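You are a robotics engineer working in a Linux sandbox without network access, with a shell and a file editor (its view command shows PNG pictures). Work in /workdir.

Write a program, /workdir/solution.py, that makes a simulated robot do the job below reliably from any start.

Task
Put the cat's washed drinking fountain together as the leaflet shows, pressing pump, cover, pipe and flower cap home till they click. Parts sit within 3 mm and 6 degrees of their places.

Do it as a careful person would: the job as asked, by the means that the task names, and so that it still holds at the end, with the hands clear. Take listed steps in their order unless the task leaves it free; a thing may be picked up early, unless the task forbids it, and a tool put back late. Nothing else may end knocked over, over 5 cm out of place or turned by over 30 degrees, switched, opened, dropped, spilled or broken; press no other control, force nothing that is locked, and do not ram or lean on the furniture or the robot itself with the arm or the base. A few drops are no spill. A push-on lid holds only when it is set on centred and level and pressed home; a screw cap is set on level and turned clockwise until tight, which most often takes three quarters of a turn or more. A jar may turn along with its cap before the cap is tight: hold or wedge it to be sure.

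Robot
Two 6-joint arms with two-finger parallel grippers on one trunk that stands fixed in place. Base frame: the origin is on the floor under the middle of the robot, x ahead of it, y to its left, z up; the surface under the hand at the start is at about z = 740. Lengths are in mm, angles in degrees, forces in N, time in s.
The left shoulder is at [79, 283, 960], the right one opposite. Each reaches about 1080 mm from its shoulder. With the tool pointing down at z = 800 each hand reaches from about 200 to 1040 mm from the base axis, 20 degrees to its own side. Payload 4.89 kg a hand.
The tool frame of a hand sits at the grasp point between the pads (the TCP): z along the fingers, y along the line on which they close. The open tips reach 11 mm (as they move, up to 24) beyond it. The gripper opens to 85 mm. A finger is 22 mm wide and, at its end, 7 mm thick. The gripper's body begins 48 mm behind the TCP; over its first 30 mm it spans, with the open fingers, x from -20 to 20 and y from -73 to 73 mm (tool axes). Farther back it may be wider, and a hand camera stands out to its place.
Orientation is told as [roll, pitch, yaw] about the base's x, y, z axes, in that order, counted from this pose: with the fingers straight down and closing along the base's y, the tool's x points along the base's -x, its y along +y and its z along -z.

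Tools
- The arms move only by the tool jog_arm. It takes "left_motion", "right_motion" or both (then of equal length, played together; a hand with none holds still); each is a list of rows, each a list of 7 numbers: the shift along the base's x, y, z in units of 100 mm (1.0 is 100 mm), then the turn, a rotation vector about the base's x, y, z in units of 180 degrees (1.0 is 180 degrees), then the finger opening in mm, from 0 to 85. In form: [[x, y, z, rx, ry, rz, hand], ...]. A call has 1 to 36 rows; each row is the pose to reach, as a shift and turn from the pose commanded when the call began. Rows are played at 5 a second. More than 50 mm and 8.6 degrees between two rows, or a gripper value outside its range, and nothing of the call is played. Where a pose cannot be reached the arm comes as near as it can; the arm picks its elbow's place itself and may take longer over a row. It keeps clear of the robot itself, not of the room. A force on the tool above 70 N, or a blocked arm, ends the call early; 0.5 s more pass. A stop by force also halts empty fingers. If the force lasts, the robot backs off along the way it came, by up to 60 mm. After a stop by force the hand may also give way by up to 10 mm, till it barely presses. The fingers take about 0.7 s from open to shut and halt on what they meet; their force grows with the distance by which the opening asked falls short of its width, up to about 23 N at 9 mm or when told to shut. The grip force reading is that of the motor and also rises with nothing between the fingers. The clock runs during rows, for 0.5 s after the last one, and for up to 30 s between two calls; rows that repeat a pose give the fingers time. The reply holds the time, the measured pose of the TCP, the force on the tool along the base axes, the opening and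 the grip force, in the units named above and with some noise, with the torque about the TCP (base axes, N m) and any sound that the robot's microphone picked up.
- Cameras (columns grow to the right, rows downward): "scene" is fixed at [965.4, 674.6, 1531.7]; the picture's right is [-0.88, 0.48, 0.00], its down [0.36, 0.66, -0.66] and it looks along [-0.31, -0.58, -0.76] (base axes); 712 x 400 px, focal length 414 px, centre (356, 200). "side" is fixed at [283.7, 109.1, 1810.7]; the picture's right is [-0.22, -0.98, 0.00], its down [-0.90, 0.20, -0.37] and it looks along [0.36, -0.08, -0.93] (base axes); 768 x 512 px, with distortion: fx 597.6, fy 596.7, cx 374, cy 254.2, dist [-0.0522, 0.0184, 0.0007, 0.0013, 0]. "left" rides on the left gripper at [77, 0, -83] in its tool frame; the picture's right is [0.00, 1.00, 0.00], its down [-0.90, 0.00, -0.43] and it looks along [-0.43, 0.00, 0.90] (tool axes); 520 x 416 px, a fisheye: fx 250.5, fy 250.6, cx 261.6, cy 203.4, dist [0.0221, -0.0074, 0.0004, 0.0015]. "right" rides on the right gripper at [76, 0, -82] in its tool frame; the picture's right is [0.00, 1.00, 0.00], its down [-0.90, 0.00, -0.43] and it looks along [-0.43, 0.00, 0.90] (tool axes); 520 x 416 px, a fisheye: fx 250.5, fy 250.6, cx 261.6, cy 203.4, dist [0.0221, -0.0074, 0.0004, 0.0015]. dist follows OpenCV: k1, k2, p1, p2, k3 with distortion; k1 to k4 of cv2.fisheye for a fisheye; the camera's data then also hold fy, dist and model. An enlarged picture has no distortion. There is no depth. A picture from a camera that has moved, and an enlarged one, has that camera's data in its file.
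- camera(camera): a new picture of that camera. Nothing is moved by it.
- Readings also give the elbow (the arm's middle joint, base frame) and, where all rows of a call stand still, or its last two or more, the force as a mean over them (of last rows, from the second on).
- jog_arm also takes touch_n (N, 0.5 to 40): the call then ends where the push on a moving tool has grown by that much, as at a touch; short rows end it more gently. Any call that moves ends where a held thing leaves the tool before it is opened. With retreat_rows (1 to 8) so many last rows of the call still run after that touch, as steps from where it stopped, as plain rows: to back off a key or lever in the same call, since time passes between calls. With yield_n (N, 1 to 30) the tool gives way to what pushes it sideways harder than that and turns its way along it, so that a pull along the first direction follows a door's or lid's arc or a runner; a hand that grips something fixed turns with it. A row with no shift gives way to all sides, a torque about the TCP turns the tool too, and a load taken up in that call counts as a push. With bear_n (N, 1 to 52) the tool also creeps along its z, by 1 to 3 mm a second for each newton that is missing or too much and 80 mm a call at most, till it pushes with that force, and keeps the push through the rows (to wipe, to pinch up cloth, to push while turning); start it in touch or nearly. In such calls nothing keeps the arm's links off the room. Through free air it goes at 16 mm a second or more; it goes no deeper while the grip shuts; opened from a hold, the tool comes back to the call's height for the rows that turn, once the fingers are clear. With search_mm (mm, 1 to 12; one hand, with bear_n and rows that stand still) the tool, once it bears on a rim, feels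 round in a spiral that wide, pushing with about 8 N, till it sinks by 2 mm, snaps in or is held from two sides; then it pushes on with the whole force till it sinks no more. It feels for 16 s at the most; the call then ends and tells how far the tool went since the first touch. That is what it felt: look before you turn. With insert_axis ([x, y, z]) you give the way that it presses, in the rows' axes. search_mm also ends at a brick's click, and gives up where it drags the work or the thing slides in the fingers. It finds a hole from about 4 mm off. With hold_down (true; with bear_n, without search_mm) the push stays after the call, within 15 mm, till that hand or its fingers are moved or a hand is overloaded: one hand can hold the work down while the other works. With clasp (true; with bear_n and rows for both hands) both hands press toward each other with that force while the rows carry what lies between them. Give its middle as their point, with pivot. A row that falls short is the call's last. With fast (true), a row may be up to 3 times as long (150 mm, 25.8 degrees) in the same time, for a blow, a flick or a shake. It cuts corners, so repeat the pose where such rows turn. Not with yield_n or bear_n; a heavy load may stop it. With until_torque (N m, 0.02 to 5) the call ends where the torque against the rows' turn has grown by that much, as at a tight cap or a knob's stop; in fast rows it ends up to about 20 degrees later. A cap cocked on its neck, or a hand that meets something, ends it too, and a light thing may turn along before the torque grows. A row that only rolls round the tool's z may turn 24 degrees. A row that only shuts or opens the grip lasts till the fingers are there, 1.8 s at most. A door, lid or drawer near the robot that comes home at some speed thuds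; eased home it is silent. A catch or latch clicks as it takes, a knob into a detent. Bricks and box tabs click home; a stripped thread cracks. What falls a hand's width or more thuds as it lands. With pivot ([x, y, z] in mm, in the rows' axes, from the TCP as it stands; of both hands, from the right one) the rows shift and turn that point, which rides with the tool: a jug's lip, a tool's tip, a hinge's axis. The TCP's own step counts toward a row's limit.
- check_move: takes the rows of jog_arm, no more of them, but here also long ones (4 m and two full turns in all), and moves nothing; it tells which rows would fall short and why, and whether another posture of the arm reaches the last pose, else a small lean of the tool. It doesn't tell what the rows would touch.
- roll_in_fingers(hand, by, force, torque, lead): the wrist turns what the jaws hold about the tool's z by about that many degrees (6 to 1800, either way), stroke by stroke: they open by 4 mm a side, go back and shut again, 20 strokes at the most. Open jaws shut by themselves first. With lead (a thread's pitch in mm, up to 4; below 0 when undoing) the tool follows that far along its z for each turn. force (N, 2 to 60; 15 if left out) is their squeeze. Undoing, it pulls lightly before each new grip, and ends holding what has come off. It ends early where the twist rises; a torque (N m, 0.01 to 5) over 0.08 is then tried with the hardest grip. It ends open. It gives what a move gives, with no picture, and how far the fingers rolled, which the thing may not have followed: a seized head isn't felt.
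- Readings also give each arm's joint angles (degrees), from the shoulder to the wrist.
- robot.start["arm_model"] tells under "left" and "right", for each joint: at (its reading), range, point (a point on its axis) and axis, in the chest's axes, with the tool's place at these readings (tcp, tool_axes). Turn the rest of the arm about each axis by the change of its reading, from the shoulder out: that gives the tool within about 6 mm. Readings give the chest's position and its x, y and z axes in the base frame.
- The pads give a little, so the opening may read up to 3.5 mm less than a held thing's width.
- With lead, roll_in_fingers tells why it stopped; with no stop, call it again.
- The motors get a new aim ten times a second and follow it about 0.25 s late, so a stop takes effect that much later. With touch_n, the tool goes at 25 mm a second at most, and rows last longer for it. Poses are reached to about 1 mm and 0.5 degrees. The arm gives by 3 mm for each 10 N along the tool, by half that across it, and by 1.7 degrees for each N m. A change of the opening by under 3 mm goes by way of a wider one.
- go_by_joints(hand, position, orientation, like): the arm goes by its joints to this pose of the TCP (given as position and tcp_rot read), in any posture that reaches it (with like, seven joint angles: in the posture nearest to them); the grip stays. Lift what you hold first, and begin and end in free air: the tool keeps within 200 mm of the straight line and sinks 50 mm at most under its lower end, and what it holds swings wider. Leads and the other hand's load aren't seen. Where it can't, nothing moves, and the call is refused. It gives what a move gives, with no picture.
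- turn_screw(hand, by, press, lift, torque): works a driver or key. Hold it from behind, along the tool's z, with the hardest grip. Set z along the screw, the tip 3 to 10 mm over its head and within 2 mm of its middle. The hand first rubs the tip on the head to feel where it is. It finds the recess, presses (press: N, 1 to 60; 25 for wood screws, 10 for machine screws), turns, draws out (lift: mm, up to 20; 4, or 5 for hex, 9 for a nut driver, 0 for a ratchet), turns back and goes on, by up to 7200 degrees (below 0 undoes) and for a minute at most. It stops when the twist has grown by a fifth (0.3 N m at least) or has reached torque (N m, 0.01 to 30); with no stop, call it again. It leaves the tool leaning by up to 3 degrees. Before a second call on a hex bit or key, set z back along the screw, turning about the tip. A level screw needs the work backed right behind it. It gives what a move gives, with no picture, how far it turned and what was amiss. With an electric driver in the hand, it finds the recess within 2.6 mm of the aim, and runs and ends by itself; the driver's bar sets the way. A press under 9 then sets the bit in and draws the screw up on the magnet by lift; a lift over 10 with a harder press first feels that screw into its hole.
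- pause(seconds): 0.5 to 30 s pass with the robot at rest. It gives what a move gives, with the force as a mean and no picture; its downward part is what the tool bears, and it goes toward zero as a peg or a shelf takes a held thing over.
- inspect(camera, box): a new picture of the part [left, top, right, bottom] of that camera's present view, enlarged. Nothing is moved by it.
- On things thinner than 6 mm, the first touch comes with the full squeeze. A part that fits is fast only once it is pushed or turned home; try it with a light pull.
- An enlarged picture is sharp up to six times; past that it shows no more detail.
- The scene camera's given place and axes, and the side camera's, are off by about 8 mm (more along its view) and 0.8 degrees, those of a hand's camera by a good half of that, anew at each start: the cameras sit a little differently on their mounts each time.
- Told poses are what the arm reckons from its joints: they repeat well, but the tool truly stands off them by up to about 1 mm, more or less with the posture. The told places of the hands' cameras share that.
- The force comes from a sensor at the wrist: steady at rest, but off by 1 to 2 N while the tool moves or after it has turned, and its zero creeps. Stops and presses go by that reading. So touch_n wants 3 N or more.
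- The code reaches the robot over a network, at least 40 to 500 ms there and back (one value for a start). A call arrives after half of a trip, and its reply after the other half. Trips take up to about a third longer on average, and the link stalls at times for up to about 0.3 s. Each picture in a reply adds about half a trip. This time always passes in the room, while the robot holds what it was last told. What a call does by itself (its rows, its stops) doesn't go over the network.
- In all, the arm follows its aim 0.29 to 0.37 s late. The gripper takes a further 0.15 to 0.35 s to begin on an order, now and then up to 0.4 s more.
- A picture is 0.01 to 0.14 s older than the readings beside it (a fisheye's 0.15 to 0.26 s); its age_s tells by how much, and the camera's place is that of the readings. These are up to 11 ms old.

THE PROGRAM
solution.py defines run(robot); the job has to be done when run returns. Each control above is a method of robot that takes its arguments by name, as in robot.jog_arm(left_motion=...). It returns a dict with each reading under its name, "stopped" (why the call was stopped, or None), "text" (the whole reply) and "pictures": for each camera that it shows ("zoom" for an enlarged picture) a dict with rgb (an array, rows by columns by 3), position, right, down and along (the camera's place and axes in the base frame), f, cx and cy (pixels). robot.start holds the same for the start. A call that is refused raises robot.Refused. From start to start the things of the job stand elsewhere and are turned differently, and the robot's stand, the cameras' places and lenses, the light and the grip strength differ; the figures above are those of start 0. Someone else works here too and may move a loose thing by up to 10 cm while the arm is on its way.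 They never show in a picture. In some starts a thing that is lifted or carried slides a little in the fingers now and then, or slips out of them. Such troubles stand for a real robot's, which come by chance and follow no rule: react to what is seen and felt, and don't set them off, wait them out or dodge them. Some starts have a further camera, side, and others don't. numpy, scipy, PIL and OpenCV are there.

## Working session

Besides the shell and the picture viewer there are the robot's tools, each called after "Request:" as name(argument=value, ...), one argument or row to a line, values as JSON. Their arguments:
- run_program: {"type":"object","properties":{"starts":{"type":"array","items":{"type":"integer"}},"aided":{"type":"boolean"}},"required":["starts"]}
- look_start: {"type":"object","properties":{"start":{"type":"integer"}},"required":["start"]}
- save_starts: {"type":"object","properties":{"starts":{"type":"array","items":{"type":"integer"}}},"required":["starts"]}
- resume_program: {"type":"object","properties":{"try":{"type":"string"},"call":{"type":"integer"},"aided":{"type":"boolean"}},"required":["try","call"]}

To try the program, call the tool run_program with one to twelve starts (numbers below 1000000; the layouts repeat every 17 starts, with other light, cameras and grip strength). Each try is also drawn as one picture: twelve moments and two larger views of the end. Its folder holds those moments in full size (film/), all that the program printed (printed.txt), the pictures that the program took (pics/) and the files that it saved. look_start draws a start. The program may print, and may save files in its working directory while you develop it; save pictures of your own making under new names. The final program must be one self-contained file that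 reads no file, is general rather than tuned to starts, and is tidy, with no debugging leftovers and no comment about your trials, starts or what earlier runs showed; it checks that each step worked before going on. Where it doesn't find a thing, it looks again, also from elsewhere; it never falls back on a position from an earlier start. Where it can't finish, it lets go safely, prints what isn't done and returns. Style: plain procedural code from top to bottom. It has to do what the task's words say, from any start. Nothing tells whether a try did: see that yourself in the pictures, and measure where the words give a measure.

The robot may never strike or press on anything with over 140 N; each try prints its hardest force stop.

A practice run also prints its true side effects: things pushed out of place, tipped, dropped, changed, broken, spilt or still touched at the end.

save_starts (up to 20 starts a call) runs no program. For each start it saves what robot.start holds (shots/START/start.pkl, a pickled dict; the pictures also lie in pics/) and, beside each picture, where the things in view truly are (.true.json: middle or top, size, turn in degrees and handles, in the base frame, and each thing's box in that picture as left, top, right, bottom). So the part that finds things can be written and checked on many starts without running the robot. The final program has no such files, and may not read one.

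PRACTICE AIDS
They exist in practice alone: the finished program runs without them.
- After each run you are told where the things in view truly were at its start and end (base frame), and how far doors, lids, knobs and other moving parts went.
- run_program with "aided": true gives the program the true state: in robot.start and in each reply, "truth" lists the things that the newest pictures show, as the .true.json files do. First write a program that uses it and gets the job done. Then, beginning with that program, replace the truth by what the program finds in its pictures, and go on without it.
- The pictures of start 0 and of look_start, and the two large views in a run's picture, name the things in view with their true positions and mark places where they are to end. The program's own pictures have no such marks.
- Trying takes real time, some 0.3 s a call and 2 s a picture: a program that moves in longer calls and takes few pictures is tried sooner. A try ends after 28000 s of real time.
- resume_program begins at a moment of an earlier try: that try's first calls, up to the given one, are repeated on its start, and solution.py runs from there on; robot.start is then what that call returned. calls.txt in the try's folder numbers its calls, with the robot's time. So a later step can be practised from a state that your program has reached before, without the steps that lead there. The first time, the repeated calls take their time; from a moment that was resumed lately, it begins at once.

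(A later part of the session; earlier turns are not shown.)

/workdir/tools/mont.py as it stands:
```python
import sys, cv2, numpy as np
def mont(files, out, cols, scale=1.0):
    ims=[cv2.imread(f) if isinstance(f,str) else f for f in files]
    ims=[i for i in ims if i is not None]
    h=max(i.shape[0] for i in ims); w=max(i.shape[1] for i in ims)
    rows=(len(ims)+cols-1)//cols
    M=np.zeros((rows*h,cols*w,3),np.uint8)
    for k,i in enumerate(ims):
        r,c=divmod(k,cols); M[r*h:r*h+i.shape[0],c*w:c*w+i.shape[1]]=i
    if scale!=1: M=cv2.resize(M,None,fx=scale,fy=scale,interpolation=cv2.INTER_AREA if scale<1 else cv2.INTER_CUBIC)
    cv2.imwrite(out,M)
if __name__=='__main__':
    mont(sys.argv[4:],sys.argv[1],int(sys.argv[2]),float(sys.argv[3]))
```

View /workdir/v/a.png

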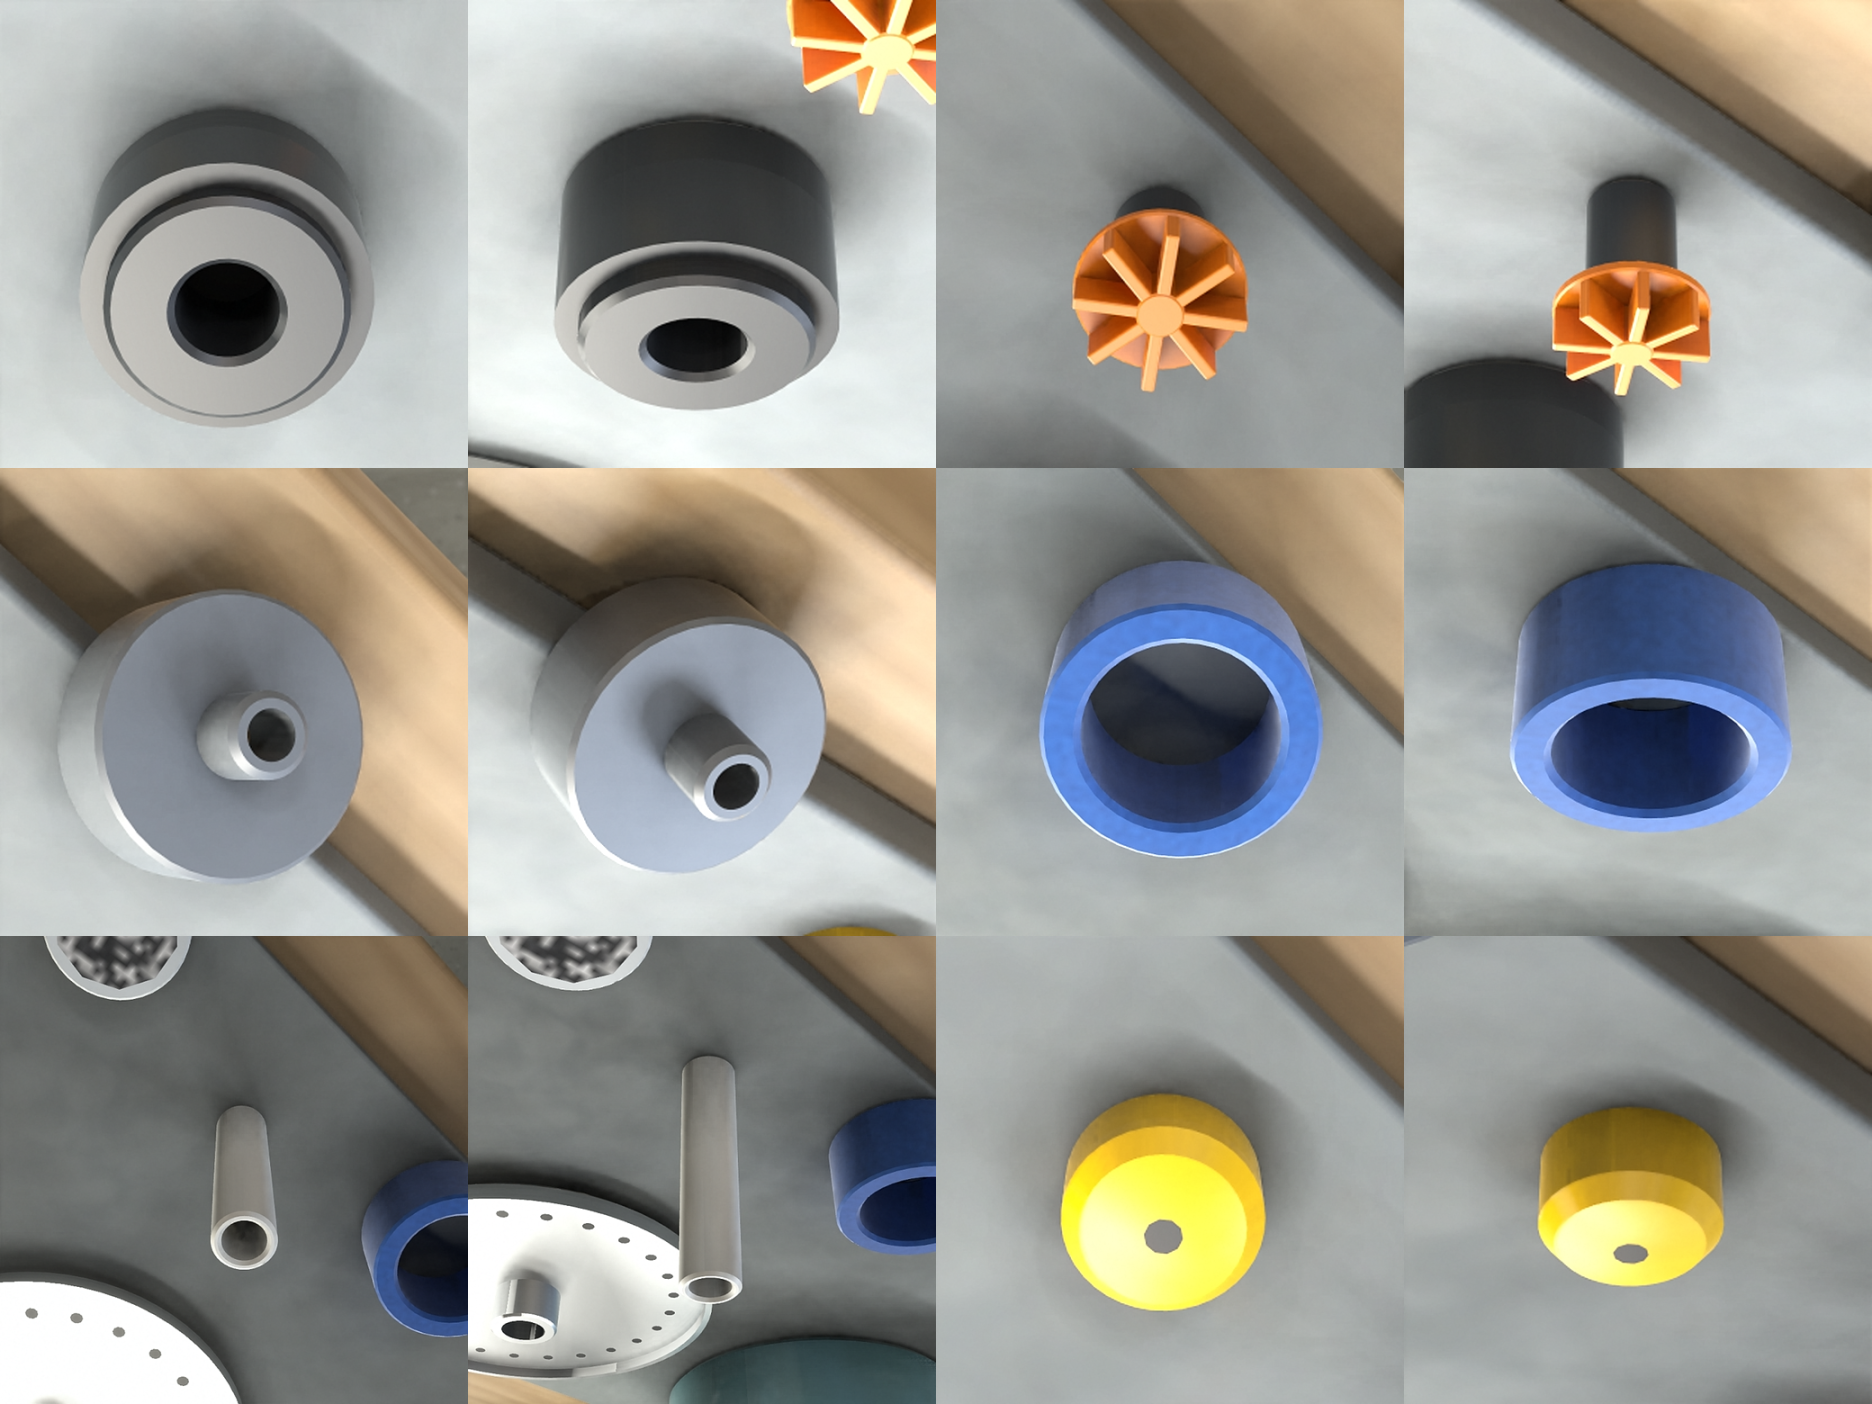

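View /workdir/v/b.png

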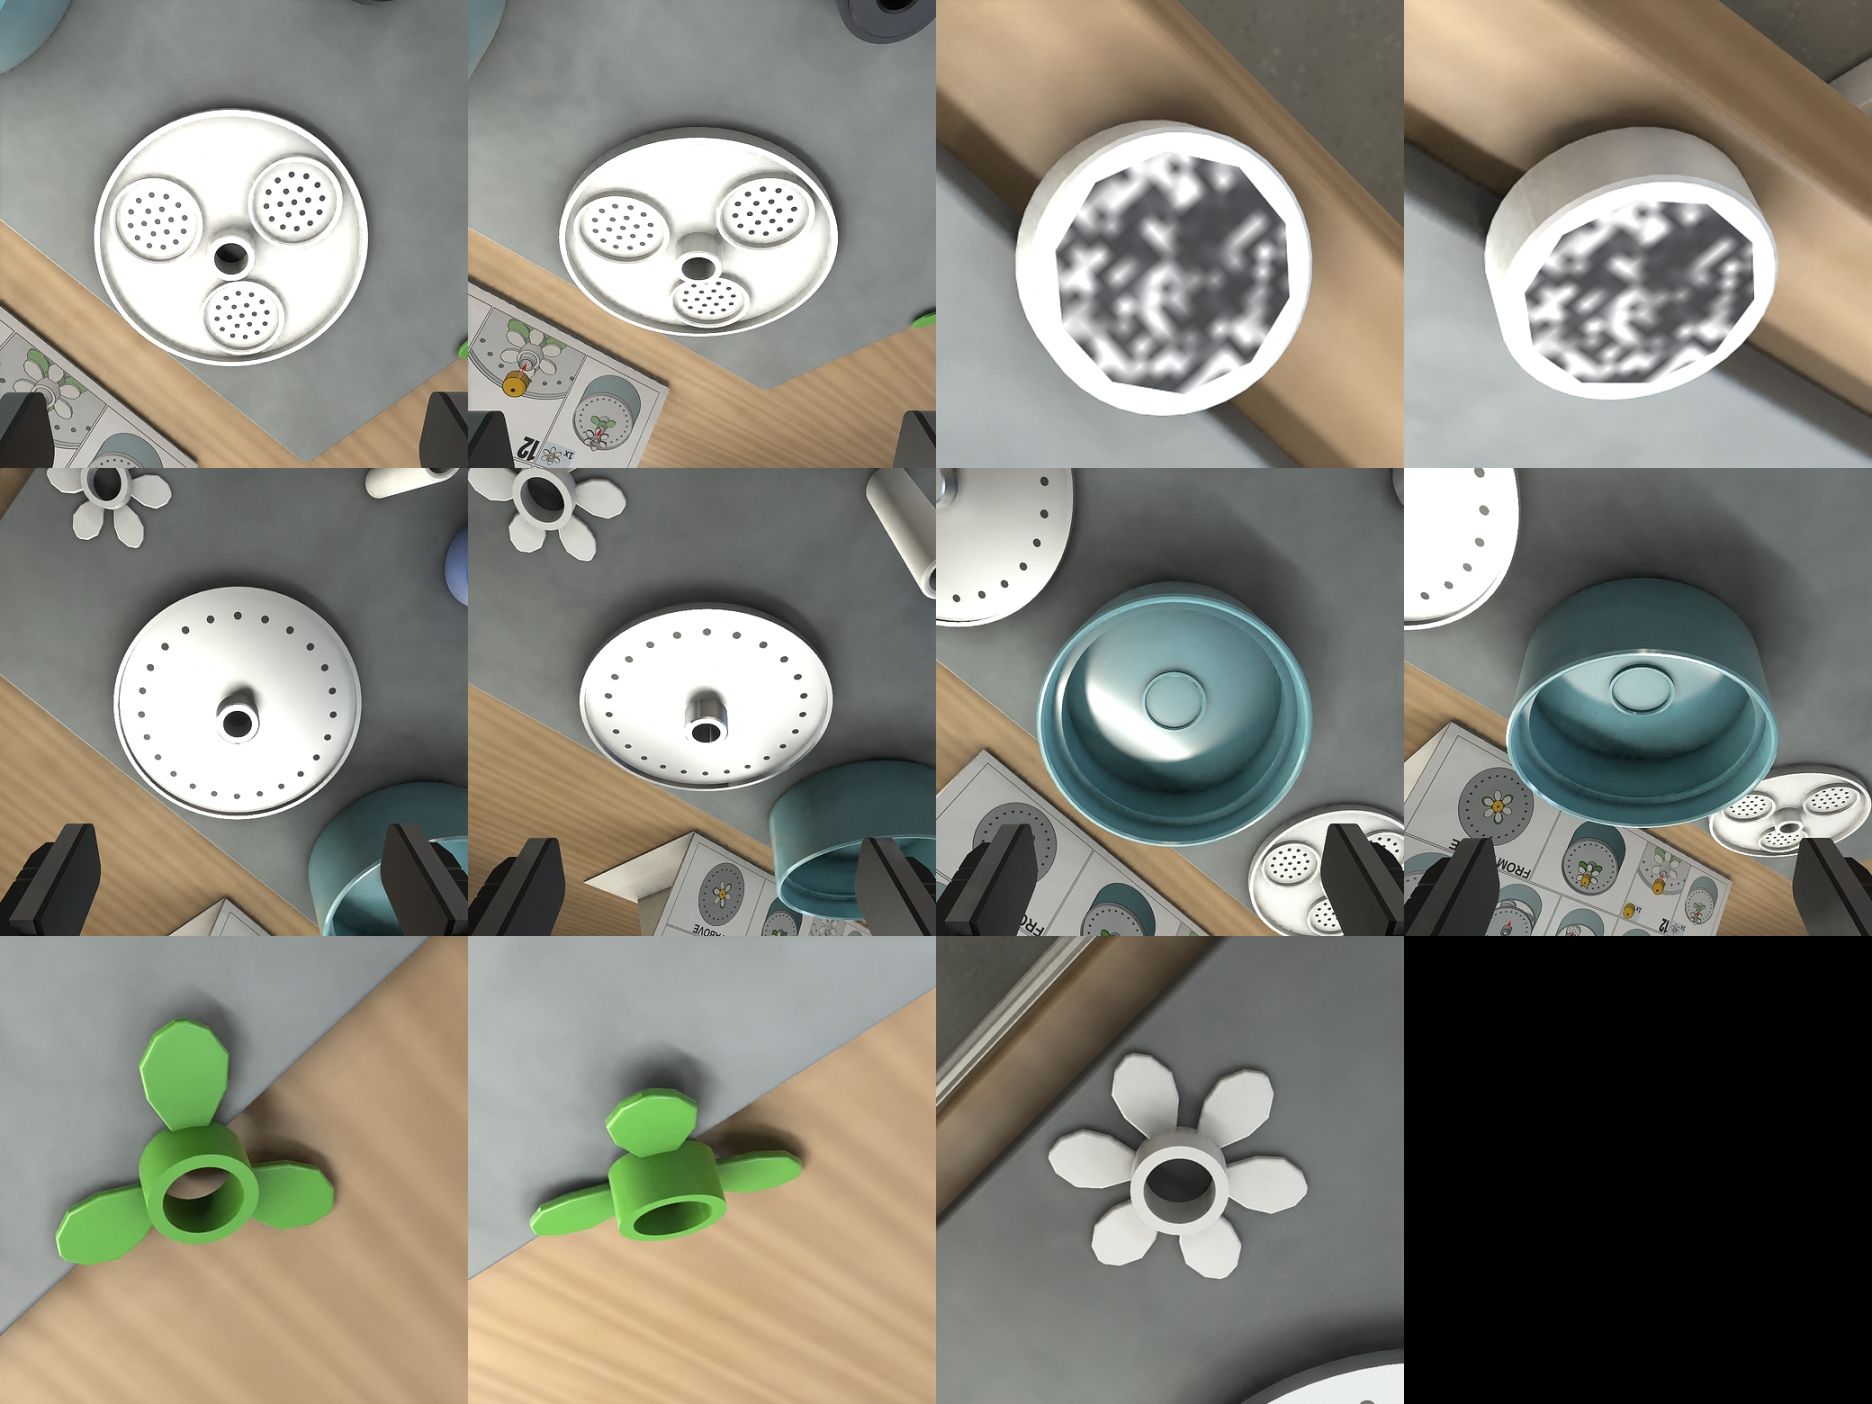

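View /workdir/runs/003_start0/film.png

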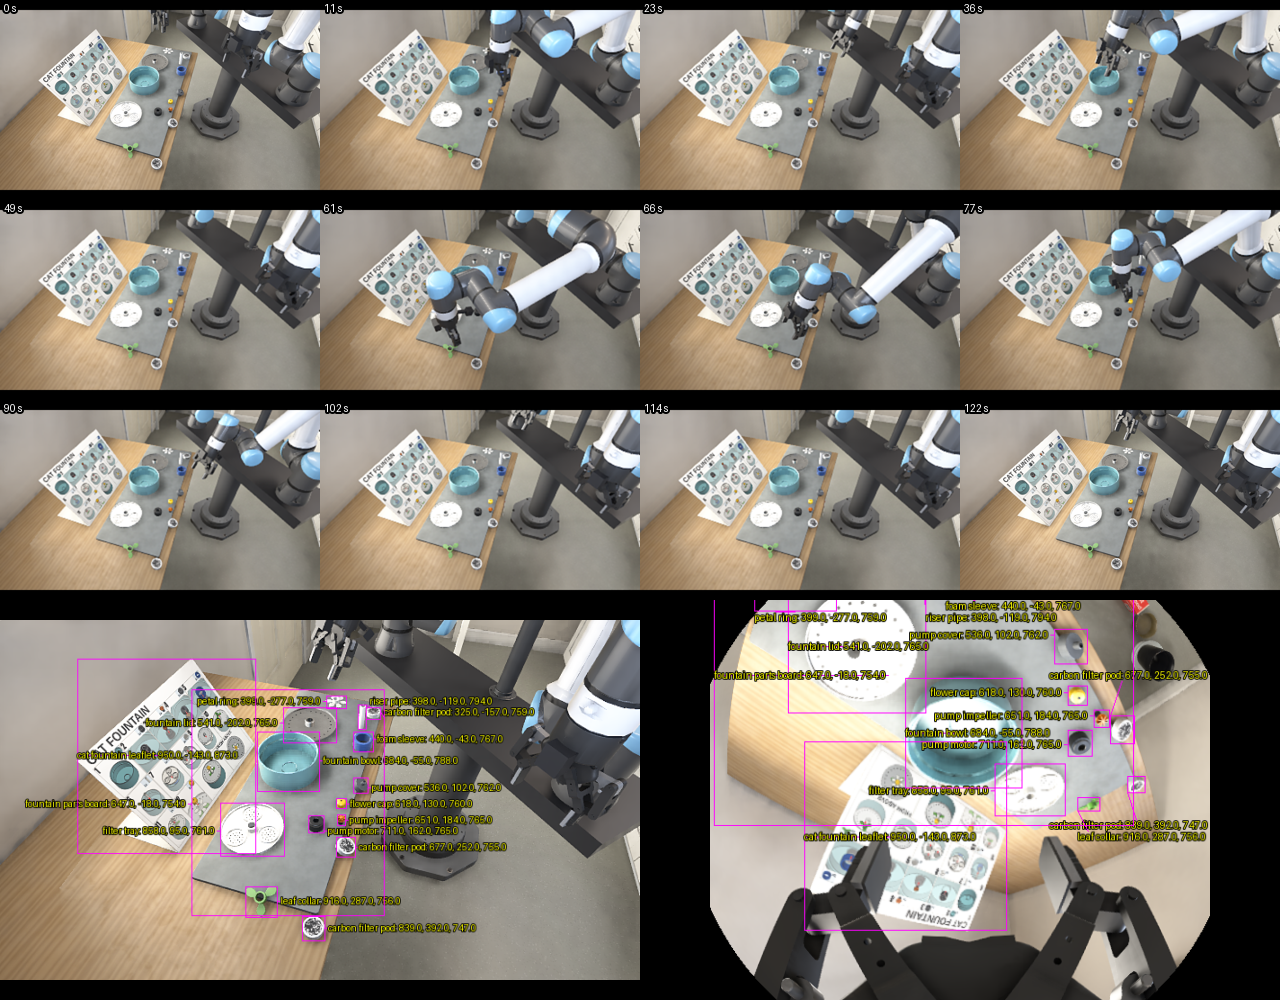

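```bash
cd /workdir; mkdir -p src
cat > src/base.py <<'E'
import numpy as np
import cv2
from scipy.spatial.transform import Rotation

UP = np.array([0.0, 0.0, 1.0])
DOWN_POSE = np.diag([-1.0, 1.0, -1.0])
HANDS = ("left", "right")

def unit(v):
    v = np.asarray(v, float)
    return v / np.maximum(np.linalg.norm(v, axis=-1, keepdims=True), 1e-12)

def wrap(angle, period=360.0):
    return (angle + period / 2) % period - period / 2

def turn(vector):
    return Rotation.from_rotvec(np.asarray(vector, float), degrees=True).as_matrix()

def frame(position, axes=np.eye(3)):
    pose = np.eye(4)
    pose[:3, :3], pose[:3, 3] = axes, position
    return pose

def carry(pose, points):
    return np.asarray(points, float) @ pose[:3, :3].T + pose[:3, 3]

def angle_between(a, b):
    return np.degrees(np.arccos(np.clip(np.dot(unit(a), unit(b)), -1, 1)))

def lean_to(axis):
    side = np.cross(UP, axis)
    if np.linalg.norm(side) < 1e-9:
        side = np.array([1.0, 0.0, 0.0])
    return unit(side) * angle_between(UP, axis)

def tool_axes(yaw, lean=(0.0, 0.0, 0.0)):
    return turn(lean) @ turn([0, 0, yaw]) @ DOWN_POSE

def yaw_and_lean(axes):
    lean = lean_to(-axes[:, 2])
    flat = turn(-lean) @ axes @ DOWN_POSE
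    return np.degrees(np.arctan2(flat[1, 0], flat[0, 0])), lean

def camera_pose(picture):
    axes = np.column_stack([picture["right"], picture["down"], picture["along"]])
    return frame(picture["position"], Rotation.from_matrix(axes).as_matrix())

def pixels(picture, local):
    x, y, z = np.moveaxis(np.asarray(local, float), -1, 0)
    if picture.get("model") == "fisheye":
        r = np.maximum(np.hypot(x, y), 1e-9)
        t = np.arctan2(r, z)
        scale = t * (1 + sum(k * t ** (2 * i + 2) for i, k in enumerate(picture["dist"]))) / r
    else:
        scale = 1 / np.maximum(z, 1e-3)
    return np.stack([picture["cx"] + picture["f"] * x * scale, picture["cy"] + picture.get("fy", picture["f"]) * y * scale], -1)
E
cat > src/collect1.py <<'E'
import pickle
def run(robot):
    s=robot.start
    S={'r':s}
    def tool(h):
        r=S['r']
        return frame(r[h+'_position'],Rotation.from_euler('xyz',r[h+'_tcp_rot'],degrees=True).as_matrix()@DOWN_POSE)
    base={h:np.array([60,420 if h=='left' else -420,960.]) for h in HANDS}
    mount={h:np.linalg.inv(tool(h))@camera_pose(s['pictures'][h]) for h in HANDS}
    print(mount)
    def az(h,p):
        d=p-base[h]; return np.degrees(np.arctan2(d[1],d[0])+(1 if h=='left' else -1)*np.arcsin(134/np.hypot(d[0],d[1])))
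    def move(h,goal,w=85):
        T=tool(h); y0,l0=yaw_and_lean(T[:3,:3]); y1,l1=yaw_and_lean(goal[:3,:3])
        a0,a1=az(h,T[:3,3]),az(h,goal[:3,3]); y0=a0+wrap(y0-a0); y1=a1+wrap(y1-a1)
        n=int(max(np.linalg.norm(goal[:3,3]-T[:3,3])/45,(abs(y1-y0)+np.linalg.norm(l1-l0))/8,1))+1
        P=[frame(T[:3,3]+(goal[:3,3]-T[:3,3])*t,tool_axes(y0+(y1-y0)*t,l0+(l1-l0)*t)) for t in list(np.arange(1,n+1)/n)+[1,1]]
        for i in range(0,len(P),20):
            rows=[[*((p[:3,3]-T[:3,3])/100),*(Rotation.from_matrix(p[:3,:3]@T[:3,:3].T).as_rotvec()/np.pi),w] for p in P[i:i+20]]
            S['r']=robot.jog_arm(**{h+'_motion':[[float(x) for x in r] for r in rows]}); T=P[i:i+20][-1]
        e=np.linalg.inv(tool(h))@goal
        print(h,'moved',np.round(e[:3,3],1),np.round(np.degrees(Rotation.from_matrix(e[:3,:3]).as_rotvec()),1),S['r']['stopped'],S['r'][h+'_joint angles'],S['r']['time'])
    park={h:frame([430,450 if h=='left' else -450,1120],tool_axes(0)) for h in HANDS}
    data=[]
    def look(h,name,c,size,dyaw,pitch,dist,roll=0):
        yaw=az(h,c)+dyaw
        R=turn([0,0,yaw])@turn([roll,0,0])@turn([0,pitch,0])@DOWN_POSE
        aim=carry(mount[h],[0,-0.15*dist,dist])
        goal=frame(c-R@aim,R)
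        move(h,goal)
        cam=tool(h)@mount[h]
        l=carry(np.linalg.inv(cam),c); uv=pixels(s['pictures'][h],l); hh=size*0.6/np.linalg.norm(l)*250+6
        r=robot.inspect(camera=h,box=[int(uv[0]-hh),int(max(uv[1]-hh,0)),int(uv[0]+hh),int(uv[1]+hh)])
        data.append(dict(hand=h,name=name,c=c,pic=r['pictures']['zoom'],tool=tool(h),truth=r['truth']))
    T={}
    for t in s['truth']: T.setdefault(t['name'],t)
    move('left',park['left'])
    c=np.array(T['fountain bowl']['centre'])
    for h in ('right','left'):
        for dyaw,pitch,roll,d in [(0,0,0,270),(70,0,0,270),(-70,0,0,270),(140,15,0,270),(-140,15,0,270),(0,-20,0,270),(0,20,0,330),(0,0,20,270),(0,0,-20,270)]:
            if h=='left' and (pitch>0 and dyaw==0): pitch=5
            look(h,'fountain bowl',c,180,dyaw,pitch,d,roll)
        if h=='right':
            look(h,'seat',c-[0,0,30],60,0,10,250); look(h,'seat',c-[0,0,30],60,90,-10,250)
        for n,t in T.items():
            cc=np.array(t['centre'])
            if 'board' in n or 'bowl' in n or 'leaflet' in n or (cc[1]>0)!=(h=='left'): continue
            big=t['size'][0]>100 
            d=240 if big or 'pipe' in n else 200
            for dyaw,pitch in [(0,0),(-80,0),(80,0),(0,-25)]:
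                look(h,n,cc,max(t['size'])*1.1,dyaw,pitch,d)
            if big: look(h,n+' hub',cc,45,0,-25,d)
            g=tool(h); g[2,3]=980; move(h,g)
        move(h,park[h])
    pickle.dump(dict(data=data,mount=mount,start=s),open('data.pkl','wb'))
E
cat src/base.py src/collect1.py > solution.py
```

```text
(no output)
```

Request:
run_program(
  starts=[2],
  aided=true,
)

```text
start 2: the program ran to its end; ended at 290 s after 163 calls; force stops 0; side effects: none; picture: runs/004_start2/film.png
truly, at the start (base frame, mm): pump impeller middle [853.0, 288.0, 753.0], turned 145.0 degrees; foam sleeve middle [463.0, -76.0, 767.0], turned 68.0 degrees; filter tray middle [825.0, 16.0, 761.0], turned -135.0 degrees; carbon filter pod middle [781.0, 212.0, 759.0], turned 139.0 degrees; carbon filter pod middle [987.0, 186.0, 747.0], turned -168.0 degrees; carbon filter pod middle [315.0, -224.0, 759.0], turned 71.0 degrees; fountain lid middle [541.0, -272.0, 765.0], turned -135.0 degrees; leaf collar middle [886.0, 215.0, 759.0], turned 137.0 degrees; petal ring middle [437.0, -399.0, 759.0], turned -164.0 degrees; pump motor middle [682.0, 136.0, 765.0], turned 50.0 degrees; pump cover middle [520.0, -23.0, 765.0], turned 117.0 degrees; riser pipe middle [398.0, -189.0, 794.0], turned -135.0 degrees; flower cap middle [565.0, 46.0, 760.0], turned -58.0 degrees; fountain bowl middle [684.0, -125.0, 788.0], turned -135.0 degrees; fountain parts board middle [647.0, -89.0, 754.0], turned -135.0 degrees
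truly, at the end (base frame, mm): pump impeller middle [853.0, 288.0, 753.0], turned 145.0 degrees; foam sleeve middle [463.0, -76.0, 767.0], turned 68.0 degrees; filter tray middle [825.0, 16.0, 761.0], turned -135.0 degrees; carbon filter pod middle [781.0, 212.0, 759.0], turned 139.0 degrees; carbon filter pod middle [987.0, 186.0, 747.0], turned -168.0 degrees; carbon filter pod middle [315.0, -224.0, 759.0], turned 71.0 degrees; fountain lid middle [541.0, -272.0, 765.0], turned -135.0 degrees; leaf collar middle [886.0, 215.0, 759.0], turned 137.0 degrees; petal ring middle [437.0, -399.0, 759.0], turned -164.0 degrees; pump motor middle [682.0, 136.0, 765.0], turned 50.0 degrees; pump cover middle [520.0, -23.0, 765.0], turned 117.0 degrees; riser pipe middle [398.0, -189.0, 794.0], turned -135.0 degrees; flower cap middle [565.0, 46.0, 760.0], turned -58.0 degrees
  -0.1  0.1] None [19.3, 59.6, 0.0, 33.8, 93.4, 90.0, -79.5] 204.8
left moved [ 0.1 -0.5  0.4] [ 0.  -0.1 -0.1] None [18.5, 58.6, 0.0, 35.7, 94.2, 89.9, 79.6] 210.7
left moved [0.3 0.  0.1] [-0.  -0.1  0.1] None [18.9, 40.0, 0.0, 82.4, 147.3, 90.0, 0.1] 214.7
left moved [0.1 0.1 0.1] [0.2 0.3 0.1] None [18.9, 40.0, 0.0, 82.7, 148.0, 90.1, 0.1] 216.3
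left moved [-0.4 -0.1 -0. ] [-0. -0. -0.] None [18.9, 34.7, 0.0, 78.3, 138.4, 90.1, 0.1] 217.9
left moved [ 0.9 -0.3 -0.2] [-0.1 -0.1 -0.3] None [5.7, 44.2, 0.0, 68.9, 112.9, 89.9, -0.4] 220.0
left moved [ 0.3  0.7 -0.4] [-0.2  0.1  0.1] None [7.1, 42.7, 0.0, 71.6, 114.1, 89.9, -78.6] 223.2
left moved [-0.4  0.2  0.9] [ 0.  -0.2 -0.3] None [4.4, 41.7, 0.0, 73.3, 114.9, 89.8, 78.4] 229.2
left moved [-0.4 -0.4 -0. ] [ 0.3 -0.   0.4] None [5.8, 33.3, 0.0, 100.8, 159.1, 90.3, 0.3] 233.2
left moved [ 0.1 -0.  -0.6] [-0.  -0.1 -0. ] None [5.8, 24.0, 0.0, 95.2, 144.2, 90.3, 0.4] 235.0
left moved [ 0.4  0.1 -0.3] [-0.1  0.2  0.1] None [4.8, 60.4, 0.0, 38.2, 98.9, 89.9, 0.0] 237.1
left moved [0.1 0.4 0.2] [-0.   0.2 -0.3] None [6.0, 58.2, 0.0, 42.6, 100.8, 89.8, -79.2] 240.5
left moved [ 0.2 -0.2  0.3] [-0.1  0.1  0.2] None [3.7, 56.9, 0.0, 45.0, 102.1, 90.1, 79.1] 246.5
left moved [ 0.3  0.4 -0.2] [ 0.1 -0.4 -0.1] None [4.9, 44.0, 0.0, 80.5, 149.1, 90.1, -0.1] 250.5
left moved [-0.1  0.1  0. ] [0. 0. 0.] None [4.9, 36.6, 0.0, 74.8, 136.0, 90.1, -0.1] 252.6
left moved [-0.3 -0.5 -0.4] [-0.2  0.1  0.1] None [13.1, 35.1, 0.0, 84.1, 119.4, 89.8, 0.0] 254.6
left moved [ 0.1 -0.4 -0.3] [-0.1  0.2  0.1] None [14.6, 34.1, 0.0, 85.8, 119.8, 89.8, -78.5] 258.0
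left moved [-0.7 -0.4  0.5] [-0.1 -0.2 -0.2] None [11.8, 33.0, 0.0, 87.5, 120.5, 89.8, 78.3] 264.1
left moved [ 0.4 -0.8  0.2] [0.1 0.3 0.1] None [13.1, 26.0, 0.0, 112.5, 163.8, 90.0, 0.0] 268.1
left moved [-0.4  0.3 -0.1] [ 0.  -0.1  0. ] None [13.1, 15.9, 0.0, 106.9, 148.1, 90.0, 0.0] 269.9
left moved [ 0.4  0.4 -0.2] [ 0.1  0.  -0.2] None [24.2, 29.1, 0.0, 95.0, 124.0, 90.0, -0.2] 271.9
left moved [-0.6 -0.1  0.3] [ 0.1 -0.   0.2] None [25.7, 27.9, 0.0, 96.9, 125.0, 90.0, -78.3] 275.1
left moved [-0.5  0.1 -0.3] [-0.1 -0.3 -0.1] None [22.6, 27.0, 0.0, 98.4, 125.4, 89.7, 78.2] 281.0
left moved [ 0.3 -0.4  0.3] [0.  0.3 0.1] None [24.1, 21.2, 0.0, 121.8, 168.3, 90.0, 0.0] 284.9
left moved [-0.3  0.5  0.3] [-0. -0. -0.] None [24.2, 9.1, 0.0, 115.7, 150.0, 90.0, 0.1] 286.7
left moved [ 0.2 -0.1 -0.1] [-0.   0.1 -0.1] None [-25.8, -20.1, 0.0, 109.7, 89.7, 89.9, -26.0] 289.8
```

```bash
cd /workdir; ls runs; cat runs/004_start2/printed.txt | cut -c1-150 | head -60
```

```text
002_start0
003_start0
004_start2
{'left': array([[-5.98385108e-04, -9.02342265e-01, -4.31019813e-01,
         7.64541484e+01],
       [ 9.99998705e-01,  1.03968522e-04, -1.60595755e-03,
        -2.00000000e-01],
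       [ 1.49393587e-03, -4.31020216e-01,  9.02341034e-01,
        -8.36335650e+01],
       [ 0.00000000e+00,  0.00000000e+00,  0.00000000e+00,
         1.00000000e+00]]), 'right': array([[-6.05573232e-04, -9.02534864e-01, -4.30616363e-01,
         7.62000000e+01],
       [ 9.99999490e-01, -1.98517552e-04, -9.90217622e-04,
         1.00000000e-01],
       [ 8.08221021e-04, -4.30616743e-01,  9.02534524e-01,
        -8.35000000e+01],
       [ 0.00000000e+00,  0.00000000e+00,  0.00000000e+00,
         1.00000000e+00]])}
left moved [-0.2  0.6  0.1] [0.  0.1 0. ] None [-25.8, -20.1, 0.0, 109.7, 89.6, 89.9, -25.8] 1.9
right moved [-0.1  0.3 -0. ] [0.  0.  0.1] None [14.1, 28.4, 0.0, 80.4, 108.8, 90.0, -0.1] 4.2
right moved [ 0.1  0.2 -0.2] [ 0.1  0.1 -0.1] None [13.8, 28.7, 0.0, 79.9, 108.5, 89.8, -70.2] 7.2
right moved [ 0.1 -0.7  0.6] [-0.1 -0.3  0.1] None [14.3, 28.9, 0.0, 79.4, 108.2, 89.8, 70.1] 11.9
right moved [ 0.3 -0.6 -0. ] [-0.   0.1 -0.2] None [20.4, 22.9, 0.0, 93.6, 127.0, 100.6, -134.4] 19.6
right moved [-0.4 -0.  -0.4] [0.1 0.1 0.2] None [7.6, 19.4, 0.0, 98.7, 128.5, 79.3, 134.3] 29.1
right moved [-0.3 -0.   0.2] [ 0.1 -0.1 -0.1] None [14.1, 15.5, 0.0, 109.1, 144.5, 90.0, 0.2] 34.9
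right moved [0. 0. 0.] [-0.1 -0.1 -0.1] None [14.1, 53.2, 0.0, 27.5, 60.6, 90.1, 0.1] 37.1
right moved [-0.4 -0.1  0.5] [-0.3  0.2  0.2] None [1.9, 27.5, 0.0, 84.5, 107.8, 70.7, -13.0] 39.1
right moved [ 0.1 -0.3 -0.2] [ 0.2  0.2 -0.1] None [25.9, 34.8, 0.0, 73.0, 103.7, 109.4, 12.5] 41.3
right moved [-0.   0.4  0.1] [ 0.1 -0.   0.1] None [14.1, 40.4, 0.0, 66.5, 96.9, 89.9, -0.1] 43.1
right moved [-0.1 -0.1 -0.6] [-0.  -0.3 -0.1] None [8.5, 30.4, 0.0, 85.8, 115.3, 80.4, -95.5] 46.9
right moved [0.2 0.4 0.4] [-0.1  0.   0.1] None [25.9, 17.2, 0.0, 111.8, 129.1, 90.1, 0.0] 50.3
right moved [-0.7  0.2  0.2] [ 0.3  0.  -0.1] None [24.0, 15.0, 0.0, 115.0, 130.3, 89.9, 78.3] 53.6
right moved [-0.6  1.  -0.6] [0.1 0.3 0.2] None [27.5, 16.2, 0.0, 113.4, 129.6, 89.7, -78.5] 59.9
right moved [-0.9 -0.4  0.3] [-0.3 -0.2 -0.1] None [26.1, 9.9, 0.0, 136.7, 171.4, 90.3, 0.3] 63.9
right moved [0.2 0.1 0.5] [-0. -0.  0.] None [26.1, -4.3, 0.0, 129.4, 150.0, 90.3, 0.3] 65.7
right moved [ 0.3 -0.1 -0.6] [-0.1  0.   0.1] None [1.7, 9.3, 0.0, 115.5, 124.9, 90.1, -0.1] 68.1
right moved [ 0.2 -0.4  0.1] [0.  0.2 0.1] None [1.1, 8.6, 0.0, 116.3, 125.0, 90.2, 79.4] 71.5
right moved [0.  0.3 0.5] [ 0.   0.  -0.3] None [2.3, 8.9, 0.0, 115.9, 124.8, 90.0, -79.1] 77.5
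right moved [-0.1 -0.7  0.2] [ 0.3 -0.   0.3] None [1.5, -1.6, 0.0, 142.8, 166.2, 89.6, -0.4] 81.6
right moved [-0.3  0.5  0.2] [ 0.1  0.  -0.1] None [1.5, -1.6, 0.0, 142.8, 166.2, 89.8, 0.0] 83.2
right moved [-0.2 -0.2 -0.2] [-0.  -0.1 -0. ] None [1.5, -12.5, 0.0, 136.3, 148.7, 89.8, 0.0] 84.8
right moved [ 0.3  0.2 -0.2] [-0.3 -0.1  0.1] None [-17.4, -1.2, 0.0, 135.5, 134.2, 90.3, 0.1] 87.0
right moved [-0.5  0.2  0.2] [-0.3 -0.2 -0. ] None [-20.3, -4.2, 0.0, 138.2, 133.7, 89.9, 77.3] 90.4
right moved [-0.1  0.5 -0.1] [ 0.3  0.2 -0.2] None [-15.1, -2.4, 0.0, 136.6, 134.0, 89.7, -77.3] 96.5
right moved [ 0.1 -0.3  0.3] [-0.1  0.1 -0.1] None [-17.3, -9.9, 0.0, 158.8, 174.0, 90.3, 0.4] 100.4
right moved [0.2 0.1 0. ] [-0.1  0.  -0. ] None [-17.3, -32.3, 0.0, 146.8, 139.5, 90.3, 0.3] 102.2
right moved [ 0.1 -0.6 -0.3] [ 0.3 -0.   0.1] None [28.0, 26.3, 0.0, 98.6, 125.0, 89.7, -0.2] 105.3
right moved [ 0.1  1.  -0.4] [ 0.   0.  -0.1] None [26.4, 24.3, 0.0, 101.8, 126.1, 90.0, 78.4] 108.7
right moved [ 0.2  1.2 -0.1] [ 0.   0.  -0.1] None [29.6, 25.3, 0.0, 100.2, 125.5, 90.0, -78.4] 114.8
right moved [-0.1  0.2  0.7] [-0.1 -0.2  0. ] None [28.1, 18.3, 0.0, 124.8, 167.9, 90.1, 0.0] 118.8
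right moved [-0.4  0.   0.4] [0. 0. 0.] None [28.1, 6.4, 0.0, 118.6, 149.8, 90.1, 0.0] 120.6
right moved [ 0.2 -0.2 -0.1] [0.  0.  0.1] None [15.3, -6.2, 0.0, 126.5, 120.4, 90.0, 0.0] 122.7
right moved [ 0.4 -0.7 -0.4] [-0.1 -0.  -0. ] None [14.5, -6.9, 0.0, 127.2, 120.1, 90.0, 79.3] 126.1
right moved [-0.3 -0.5 -0. ] [0.  0.  0.1] None [16.0, -6.8, 0.0, 127.0, 120.2, 89.9, -79.4] 132.1
right moved [ 0.1 -0.2  0. ] [0.1 0.1 0.1] None [15.2, -24.2, 0.0, 151.9, 152.8, 89.9, -0.1] 136.1
right moved [-0.4 -0.   0.3] [ 0. -0.  0.] None [15.2, -31.1, 0.0, 146.3, 140.3, 89.9, -0.1] 137.7
right moved [ 0.2  0.1 -0.6] [-0.3  0.2 -0.3] None [-25.7, -20.2, 0.0, 109.9, 90.0, 90.2, -25.4] 140.2
left moved [-1.1  0.1 -0.2] [ 0.  -0.2 -0.1] None [31.8, 49.5, 0.0, 44.6, 93.9, 90.0, -0.1] 144.2
left moved [1.1 0.8 0.3] [ 0.   0.  -0.1] None [32.0, 50.1, 0.0, 43.5, 93.6, 90.0, 70.1] 147.2
left moved [ 0.2  0.3 -0.2] [-0.1  0.1  0.1] None [31.6, 49.9, 0.0, 43.9, 93.8, 89.9, -70.1] 152.0
left moved [ 0.   0.4 -0.1] [ 0.1 -0.1  0. ] None [26.5, 37.2, 0.0, 71.1, 119.0, 79.3, 135.7] 159.7
left moved [0.3 0.2 0. ] [-0.   0.2 -0.3] None [37.0, 40.7, 0.0, 65.0, 116.2, 100.5, -136.0] 169.2
left moved [0.1 0.1 0.3] [ 0.  -0.1  0.3] None [31.8, 32.1, 0.0, 84.1, 136.0, 90.0, 0.3] 175.0
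```

```bash
cd /workdir
cat > tools/show1.py <<'E'
import pickle,sys,cv2,numpy as np
sys.path.insert(0,'tools'); from mont import mont
D=pickle.load(open('runs/004_start2/data.pkl','rb'))
for i,d in enumerate(D['data']): print(i,d['hand'][0],d['name'],round(d['pic']['f']),end=' | ')
idx=[int(a) for a in sys.argv[1:]]
mont([D['data'][i]['pic']['rgb'][:,:,::-1].copy() for i in idx],'v/a.png',3,1)
E
python3 tools/show1.py 0 5 9 10 19 60
```

```text
0 r fountain bowl 520 | 1 r fountain bowl 519 | 2 r fountain bowl 524 | 3 r fountain bowl 519 | 4 r fountain bowl 520 | 5 r fountain bowl 520 | 6 r fountain bowl 661 | 7 r fountain bowl 520 | 8 r fountain bowl 520 | 9 r seat 1506 | 10 r seat 1489 | 11 r foam sleeve 1161 | 12 r foam sleeve 1151 | 13 r foam sleeve 1149 | 14 r foam sleeve 1163 | 15 r fountain lid 419 | 16 r fountain lid 419 | 17 r fountain lid 421 | 18 r fountain lid 420 | 19 r fountain lid hub 1855 | 20 r petal ring 928 | 21 r petal ring 928 | 22 r petal ring 928 | 23 r petal ring 927 | 24 r pump cover 1653 | 25 r pump cover 1653 | 26 r pump cover 1651 | 27 r pump cover 1653 | 28 r riser pipe 960 | 29 r riser pipe 952 | 30 r riser pipe 953 | 31 r riser pipe 952 | 32 l fountain bowl 522 | 33 l fountain bowl 520 | 34 l fountain bowl 520 | 35 l fountain bowl 520 | 36 l fountain bowl 519 | 37 l fountain bowl 520 | 38 l fountain bowl 660 | 39 l fountain bowl 522 | 40 l fountain bowl 521 | 41 l pump impeller 1940 | 42 l pump impeller 1940 | 43 l pump impeller 1940 | 44 l pump impeller 1940 | 45 l filter tray 471 | 46 l filter tray 471 | 47 l filter tray 473 | 48 l filter tray 473 | 49 l filter tray hub 1855 | 50 l carbon filter pod 1432 | 51 l carbon filter pod 1420 | 52 l carbon filter pod 1434 | 53 l carbon filter pod 1434 | 54 l leaf collar 951 | 55 l leaf collar 952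 | 56 l leaf collar 960 | 57 l leaf collar 961 | 58 l pump motor 1609 | 59 l pump motor 1606 | 60 l pump motor 1632 | 61 l pump motor 1606 | 62 l flower cap 1940 | 63 l flower cap 1940 | 64 l flower cap 1940 | 65 l flower cap 1940 | 
```

```bash
cd /workdir; cat > tools/lab.py <<'E'
import sys,pickle,cv2,numpy as np
sys.path.insert(0,'/workdir/tools'); sys.path.insert(0,'/workdir/src')
from mont import mont
from base import *
D=pickle.load(open('/workdir/runs/004_start2/data.pkl','rb')); data=D['data']
def hidden(profile,P,eye):
    pr=np.array(profile,float); a,b=pr[:-1],pr[1:]; dr,dz=(b-a).T
    Dv=unit(eye-P); Dz=np.where(abs(Dv[:,2])<1e-4,1e-4,Dv[:,2])[:,None]
    t0=(a[:,1]-P[:,2:3])/Dz; t1=dz/Dz
    q=P[:,None,:2]+t0[...,None]*Dv[:,None,:2]; w=t1[...,None]*Dv[:,None,:2]
    A=(w*w).sum(-1)-dr**2; B=(q*w).sum(-1)-a[:,0]*dr; C=(q*q).sum(-1)-a[:,0]**2
    A=np.where(abs(A)<1e-9,1e-9,A); disc=B*B-A*C; root=np.sqrt(np.maximum(disc,0))
    out=np.zeros(len(P),bool)
    for sg in (-1,1):
        s=(-B+sg*root)/A
        out|=((disc>0)&(s>=0)&(s<=1)&(t0+s*t1>0.3)).any(1)
    return out
def circles(profile,eye,n=72):
    ang=np.arange(n)*2*np.pi/n; K=[];A=[]
    for k,(r,z) in enumerate(profile):
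        if r>0: K+= [k]*n; A+=list(ang)
    K=np.array(K);A=np.array(A); P=pts(profile,K,A)
    v=~hidden(profile,P,eye)
    return K[v],A[v]
def pts(profile,K,A):
    pr=np.array(profile,float); return np.stack([pr[K,0]*np.cos(A),pr[K,0]*np.sin(A),pr[K,1]],1)
def match(img,uv,nrm,reach,floor=2.0):
    s=np.arange(-int(reach)-2,int(reach)+2.1,1.0); tan=np.stack([-nrm[:,1],nrm[:,0]],1)
    prof=0
    for o in (-2,0,2):
        g=(uv[:,None]+s[None,:,None]*nrm[:,None]+o*tan[:,None]-0.5).astype(np.float32)
        prof=prof+cv2.remap(img,g[...,0],g[...,1],cv2.INTER_LINEAR,borderMode=cv2.BORDER_REPLICATE)/3
    G=np.linalg.norm(prof[:,2:]-prof[:,:-2],axis=2)/2/1.732; s=s[1:-1]
    mid=G[:,1:-1]; pk=(mid>=G[:,:-2])&(mid>G[:,2:])&(mid>floor)
    sc=np.where(pk,mid/(mid+6)*np.exp(-0.5*(s[1:-1]/(0.6*reach))**2),0)
    j=sc.argmax(1); i=np.arange(len(uv)); a,b,c=G[i,j],G[i,j+1],G[i,j+2]
    off=s[j+1]+0.5*(a-c)/np.minimum(a-2*b+c,-1e-6)
    return np.where(sc[i,j]>0,off,0),np.where(sc[i,j]>0,b/(b+6),0)
def prep(pic): return cv2.GaussianBlur(pic['rgb'].astype(np.float32),(0,0),0.7)
def dpose(v): return frame(v[:3],turn(v[3:6]))
def draw(pic,T,profile,extra=None,sc=1):
    im=pic['rgb'][:,:,::-1].copy(); im=cv2.resize(im,None,fx=sc,fy=sc,interpolation=cv2.INTER_CUBIC)
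    eye=np.linalg.inv(T)[:3,3]; K,A=circles(profile,eye,60)
    P=pts(profile,K,A)
    if extra is not None: P=np.vstack([P,extra])
    for u in pixels(pic,carry(T,P)): cv2.circle(im,(int((u[0]*sc-.5)*16),int((u[1]*sc-.5)*16)),14,(0,0,255),-1,cv2.LINE_AA,4)
    return im
def corr(pic,img,T,profile,reach,use=None):
    eye=np.linalg.inv(T)[:3,3]; K,A=circles(profile,eye)
    if use is not None: m=np.isin(K,use); K,A=K[m],A[m]
    uv=pixels(pic,carry(T,pts(profile,K,A))); t=unit(pixels(pic,carry(T,pts(profile,K,A+1e-3)))-uv); n=np.stack([-t[:,1],t[:,0]],1)
    off,w=match(img,uv,n,reach)
    w=w*((uv>3)&(uv<517)).all(1)
    return K,A,uv+off[:,None]*n,n,w
def gn(fun,x,w,scale,prior=None,it=2):
    for _ in range(it):
        r=fun(x); J=np.stack([(fun(x+1e-3*e)-r)/1e-3 for e in np.eye(len(x))],1)
        W=w/(1+(r/scale)**2); H=J.T@(J*W[:,None])+1e-4*np.eye(len(x)); g=J.T@(W*r)
        if prior is not None: H=H+np.diag(prior[1]); g=g+prior[1]*(x-prior[0])
        x=x-np.linalg.solve(H,g)
    return x,r
def fit1(pic,T,profile,reaches,use=None,rot=1.0,trans=0.01):
    img=prep(pic)
    for reach in reaches:
        K,A,tg,n,w=corr(pic,img,T,profile,reach,use); P=pts(profile,K,A)
        f=lambda x:((pixels(pic,carry(T@dpose(x),P))-tg)*n).sum(1)
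        x,r=gn(f,np.zeros(6),w,reach/3,(np.zeros(6),np.array([trans]*3+[rot,rot,1e4])*reach**2/9)); T=T@dpose(x)
    return T,(w>0)&(abs(r)<1)
E
cat > tools/t1.py <<'E'
from lab import *
bowl=[(0,0),(85,0),(85,71),(84,72),(82,72),(81,71),(81,50),(75,50),(75,4),(23.5,4),(23.5,8),(21,8),(21,4),(0,4)]
ims=[]
for i in (0,5,9,10):
    d=data[i]; T=np.linalg.inv(camera_pose(d['pic']))@frame([684,-125,752])
    if i<9:
        T,ok=fit1(d['pic'],T,bowl,[25,20,15,10,6,4,3],use=[1,2,5]);  Dl=np.linalg.inv(camera_pose(d['pic']))@frame([684,-125,752])@np.linalg.inv(T); print(ok.mean(),(camera_pose(d['pic'])@T)[:3,2:].T)
    else: T=np.linalg.inv(Dl)@T
    ims.append(draw(d['pic'],T,bowl,sc=1.7))
mont(ims,'v/a.png',2)
E
python3 tools/t1.py
```

```text
0.7777777777777778 [[-1.84255189e-02 -3.97827642e-03  9.99822321e-01]
 [ 6.89820688e+02 -1.26423330e+02  7.50724595e+02]]
0.773972602739726 [[-1.40324520e-02 -6.08724516e-03  9.99883011e-01]
 [ 6.90662711e+02 -1.26097102e+02  7.51709540e+02]]
```

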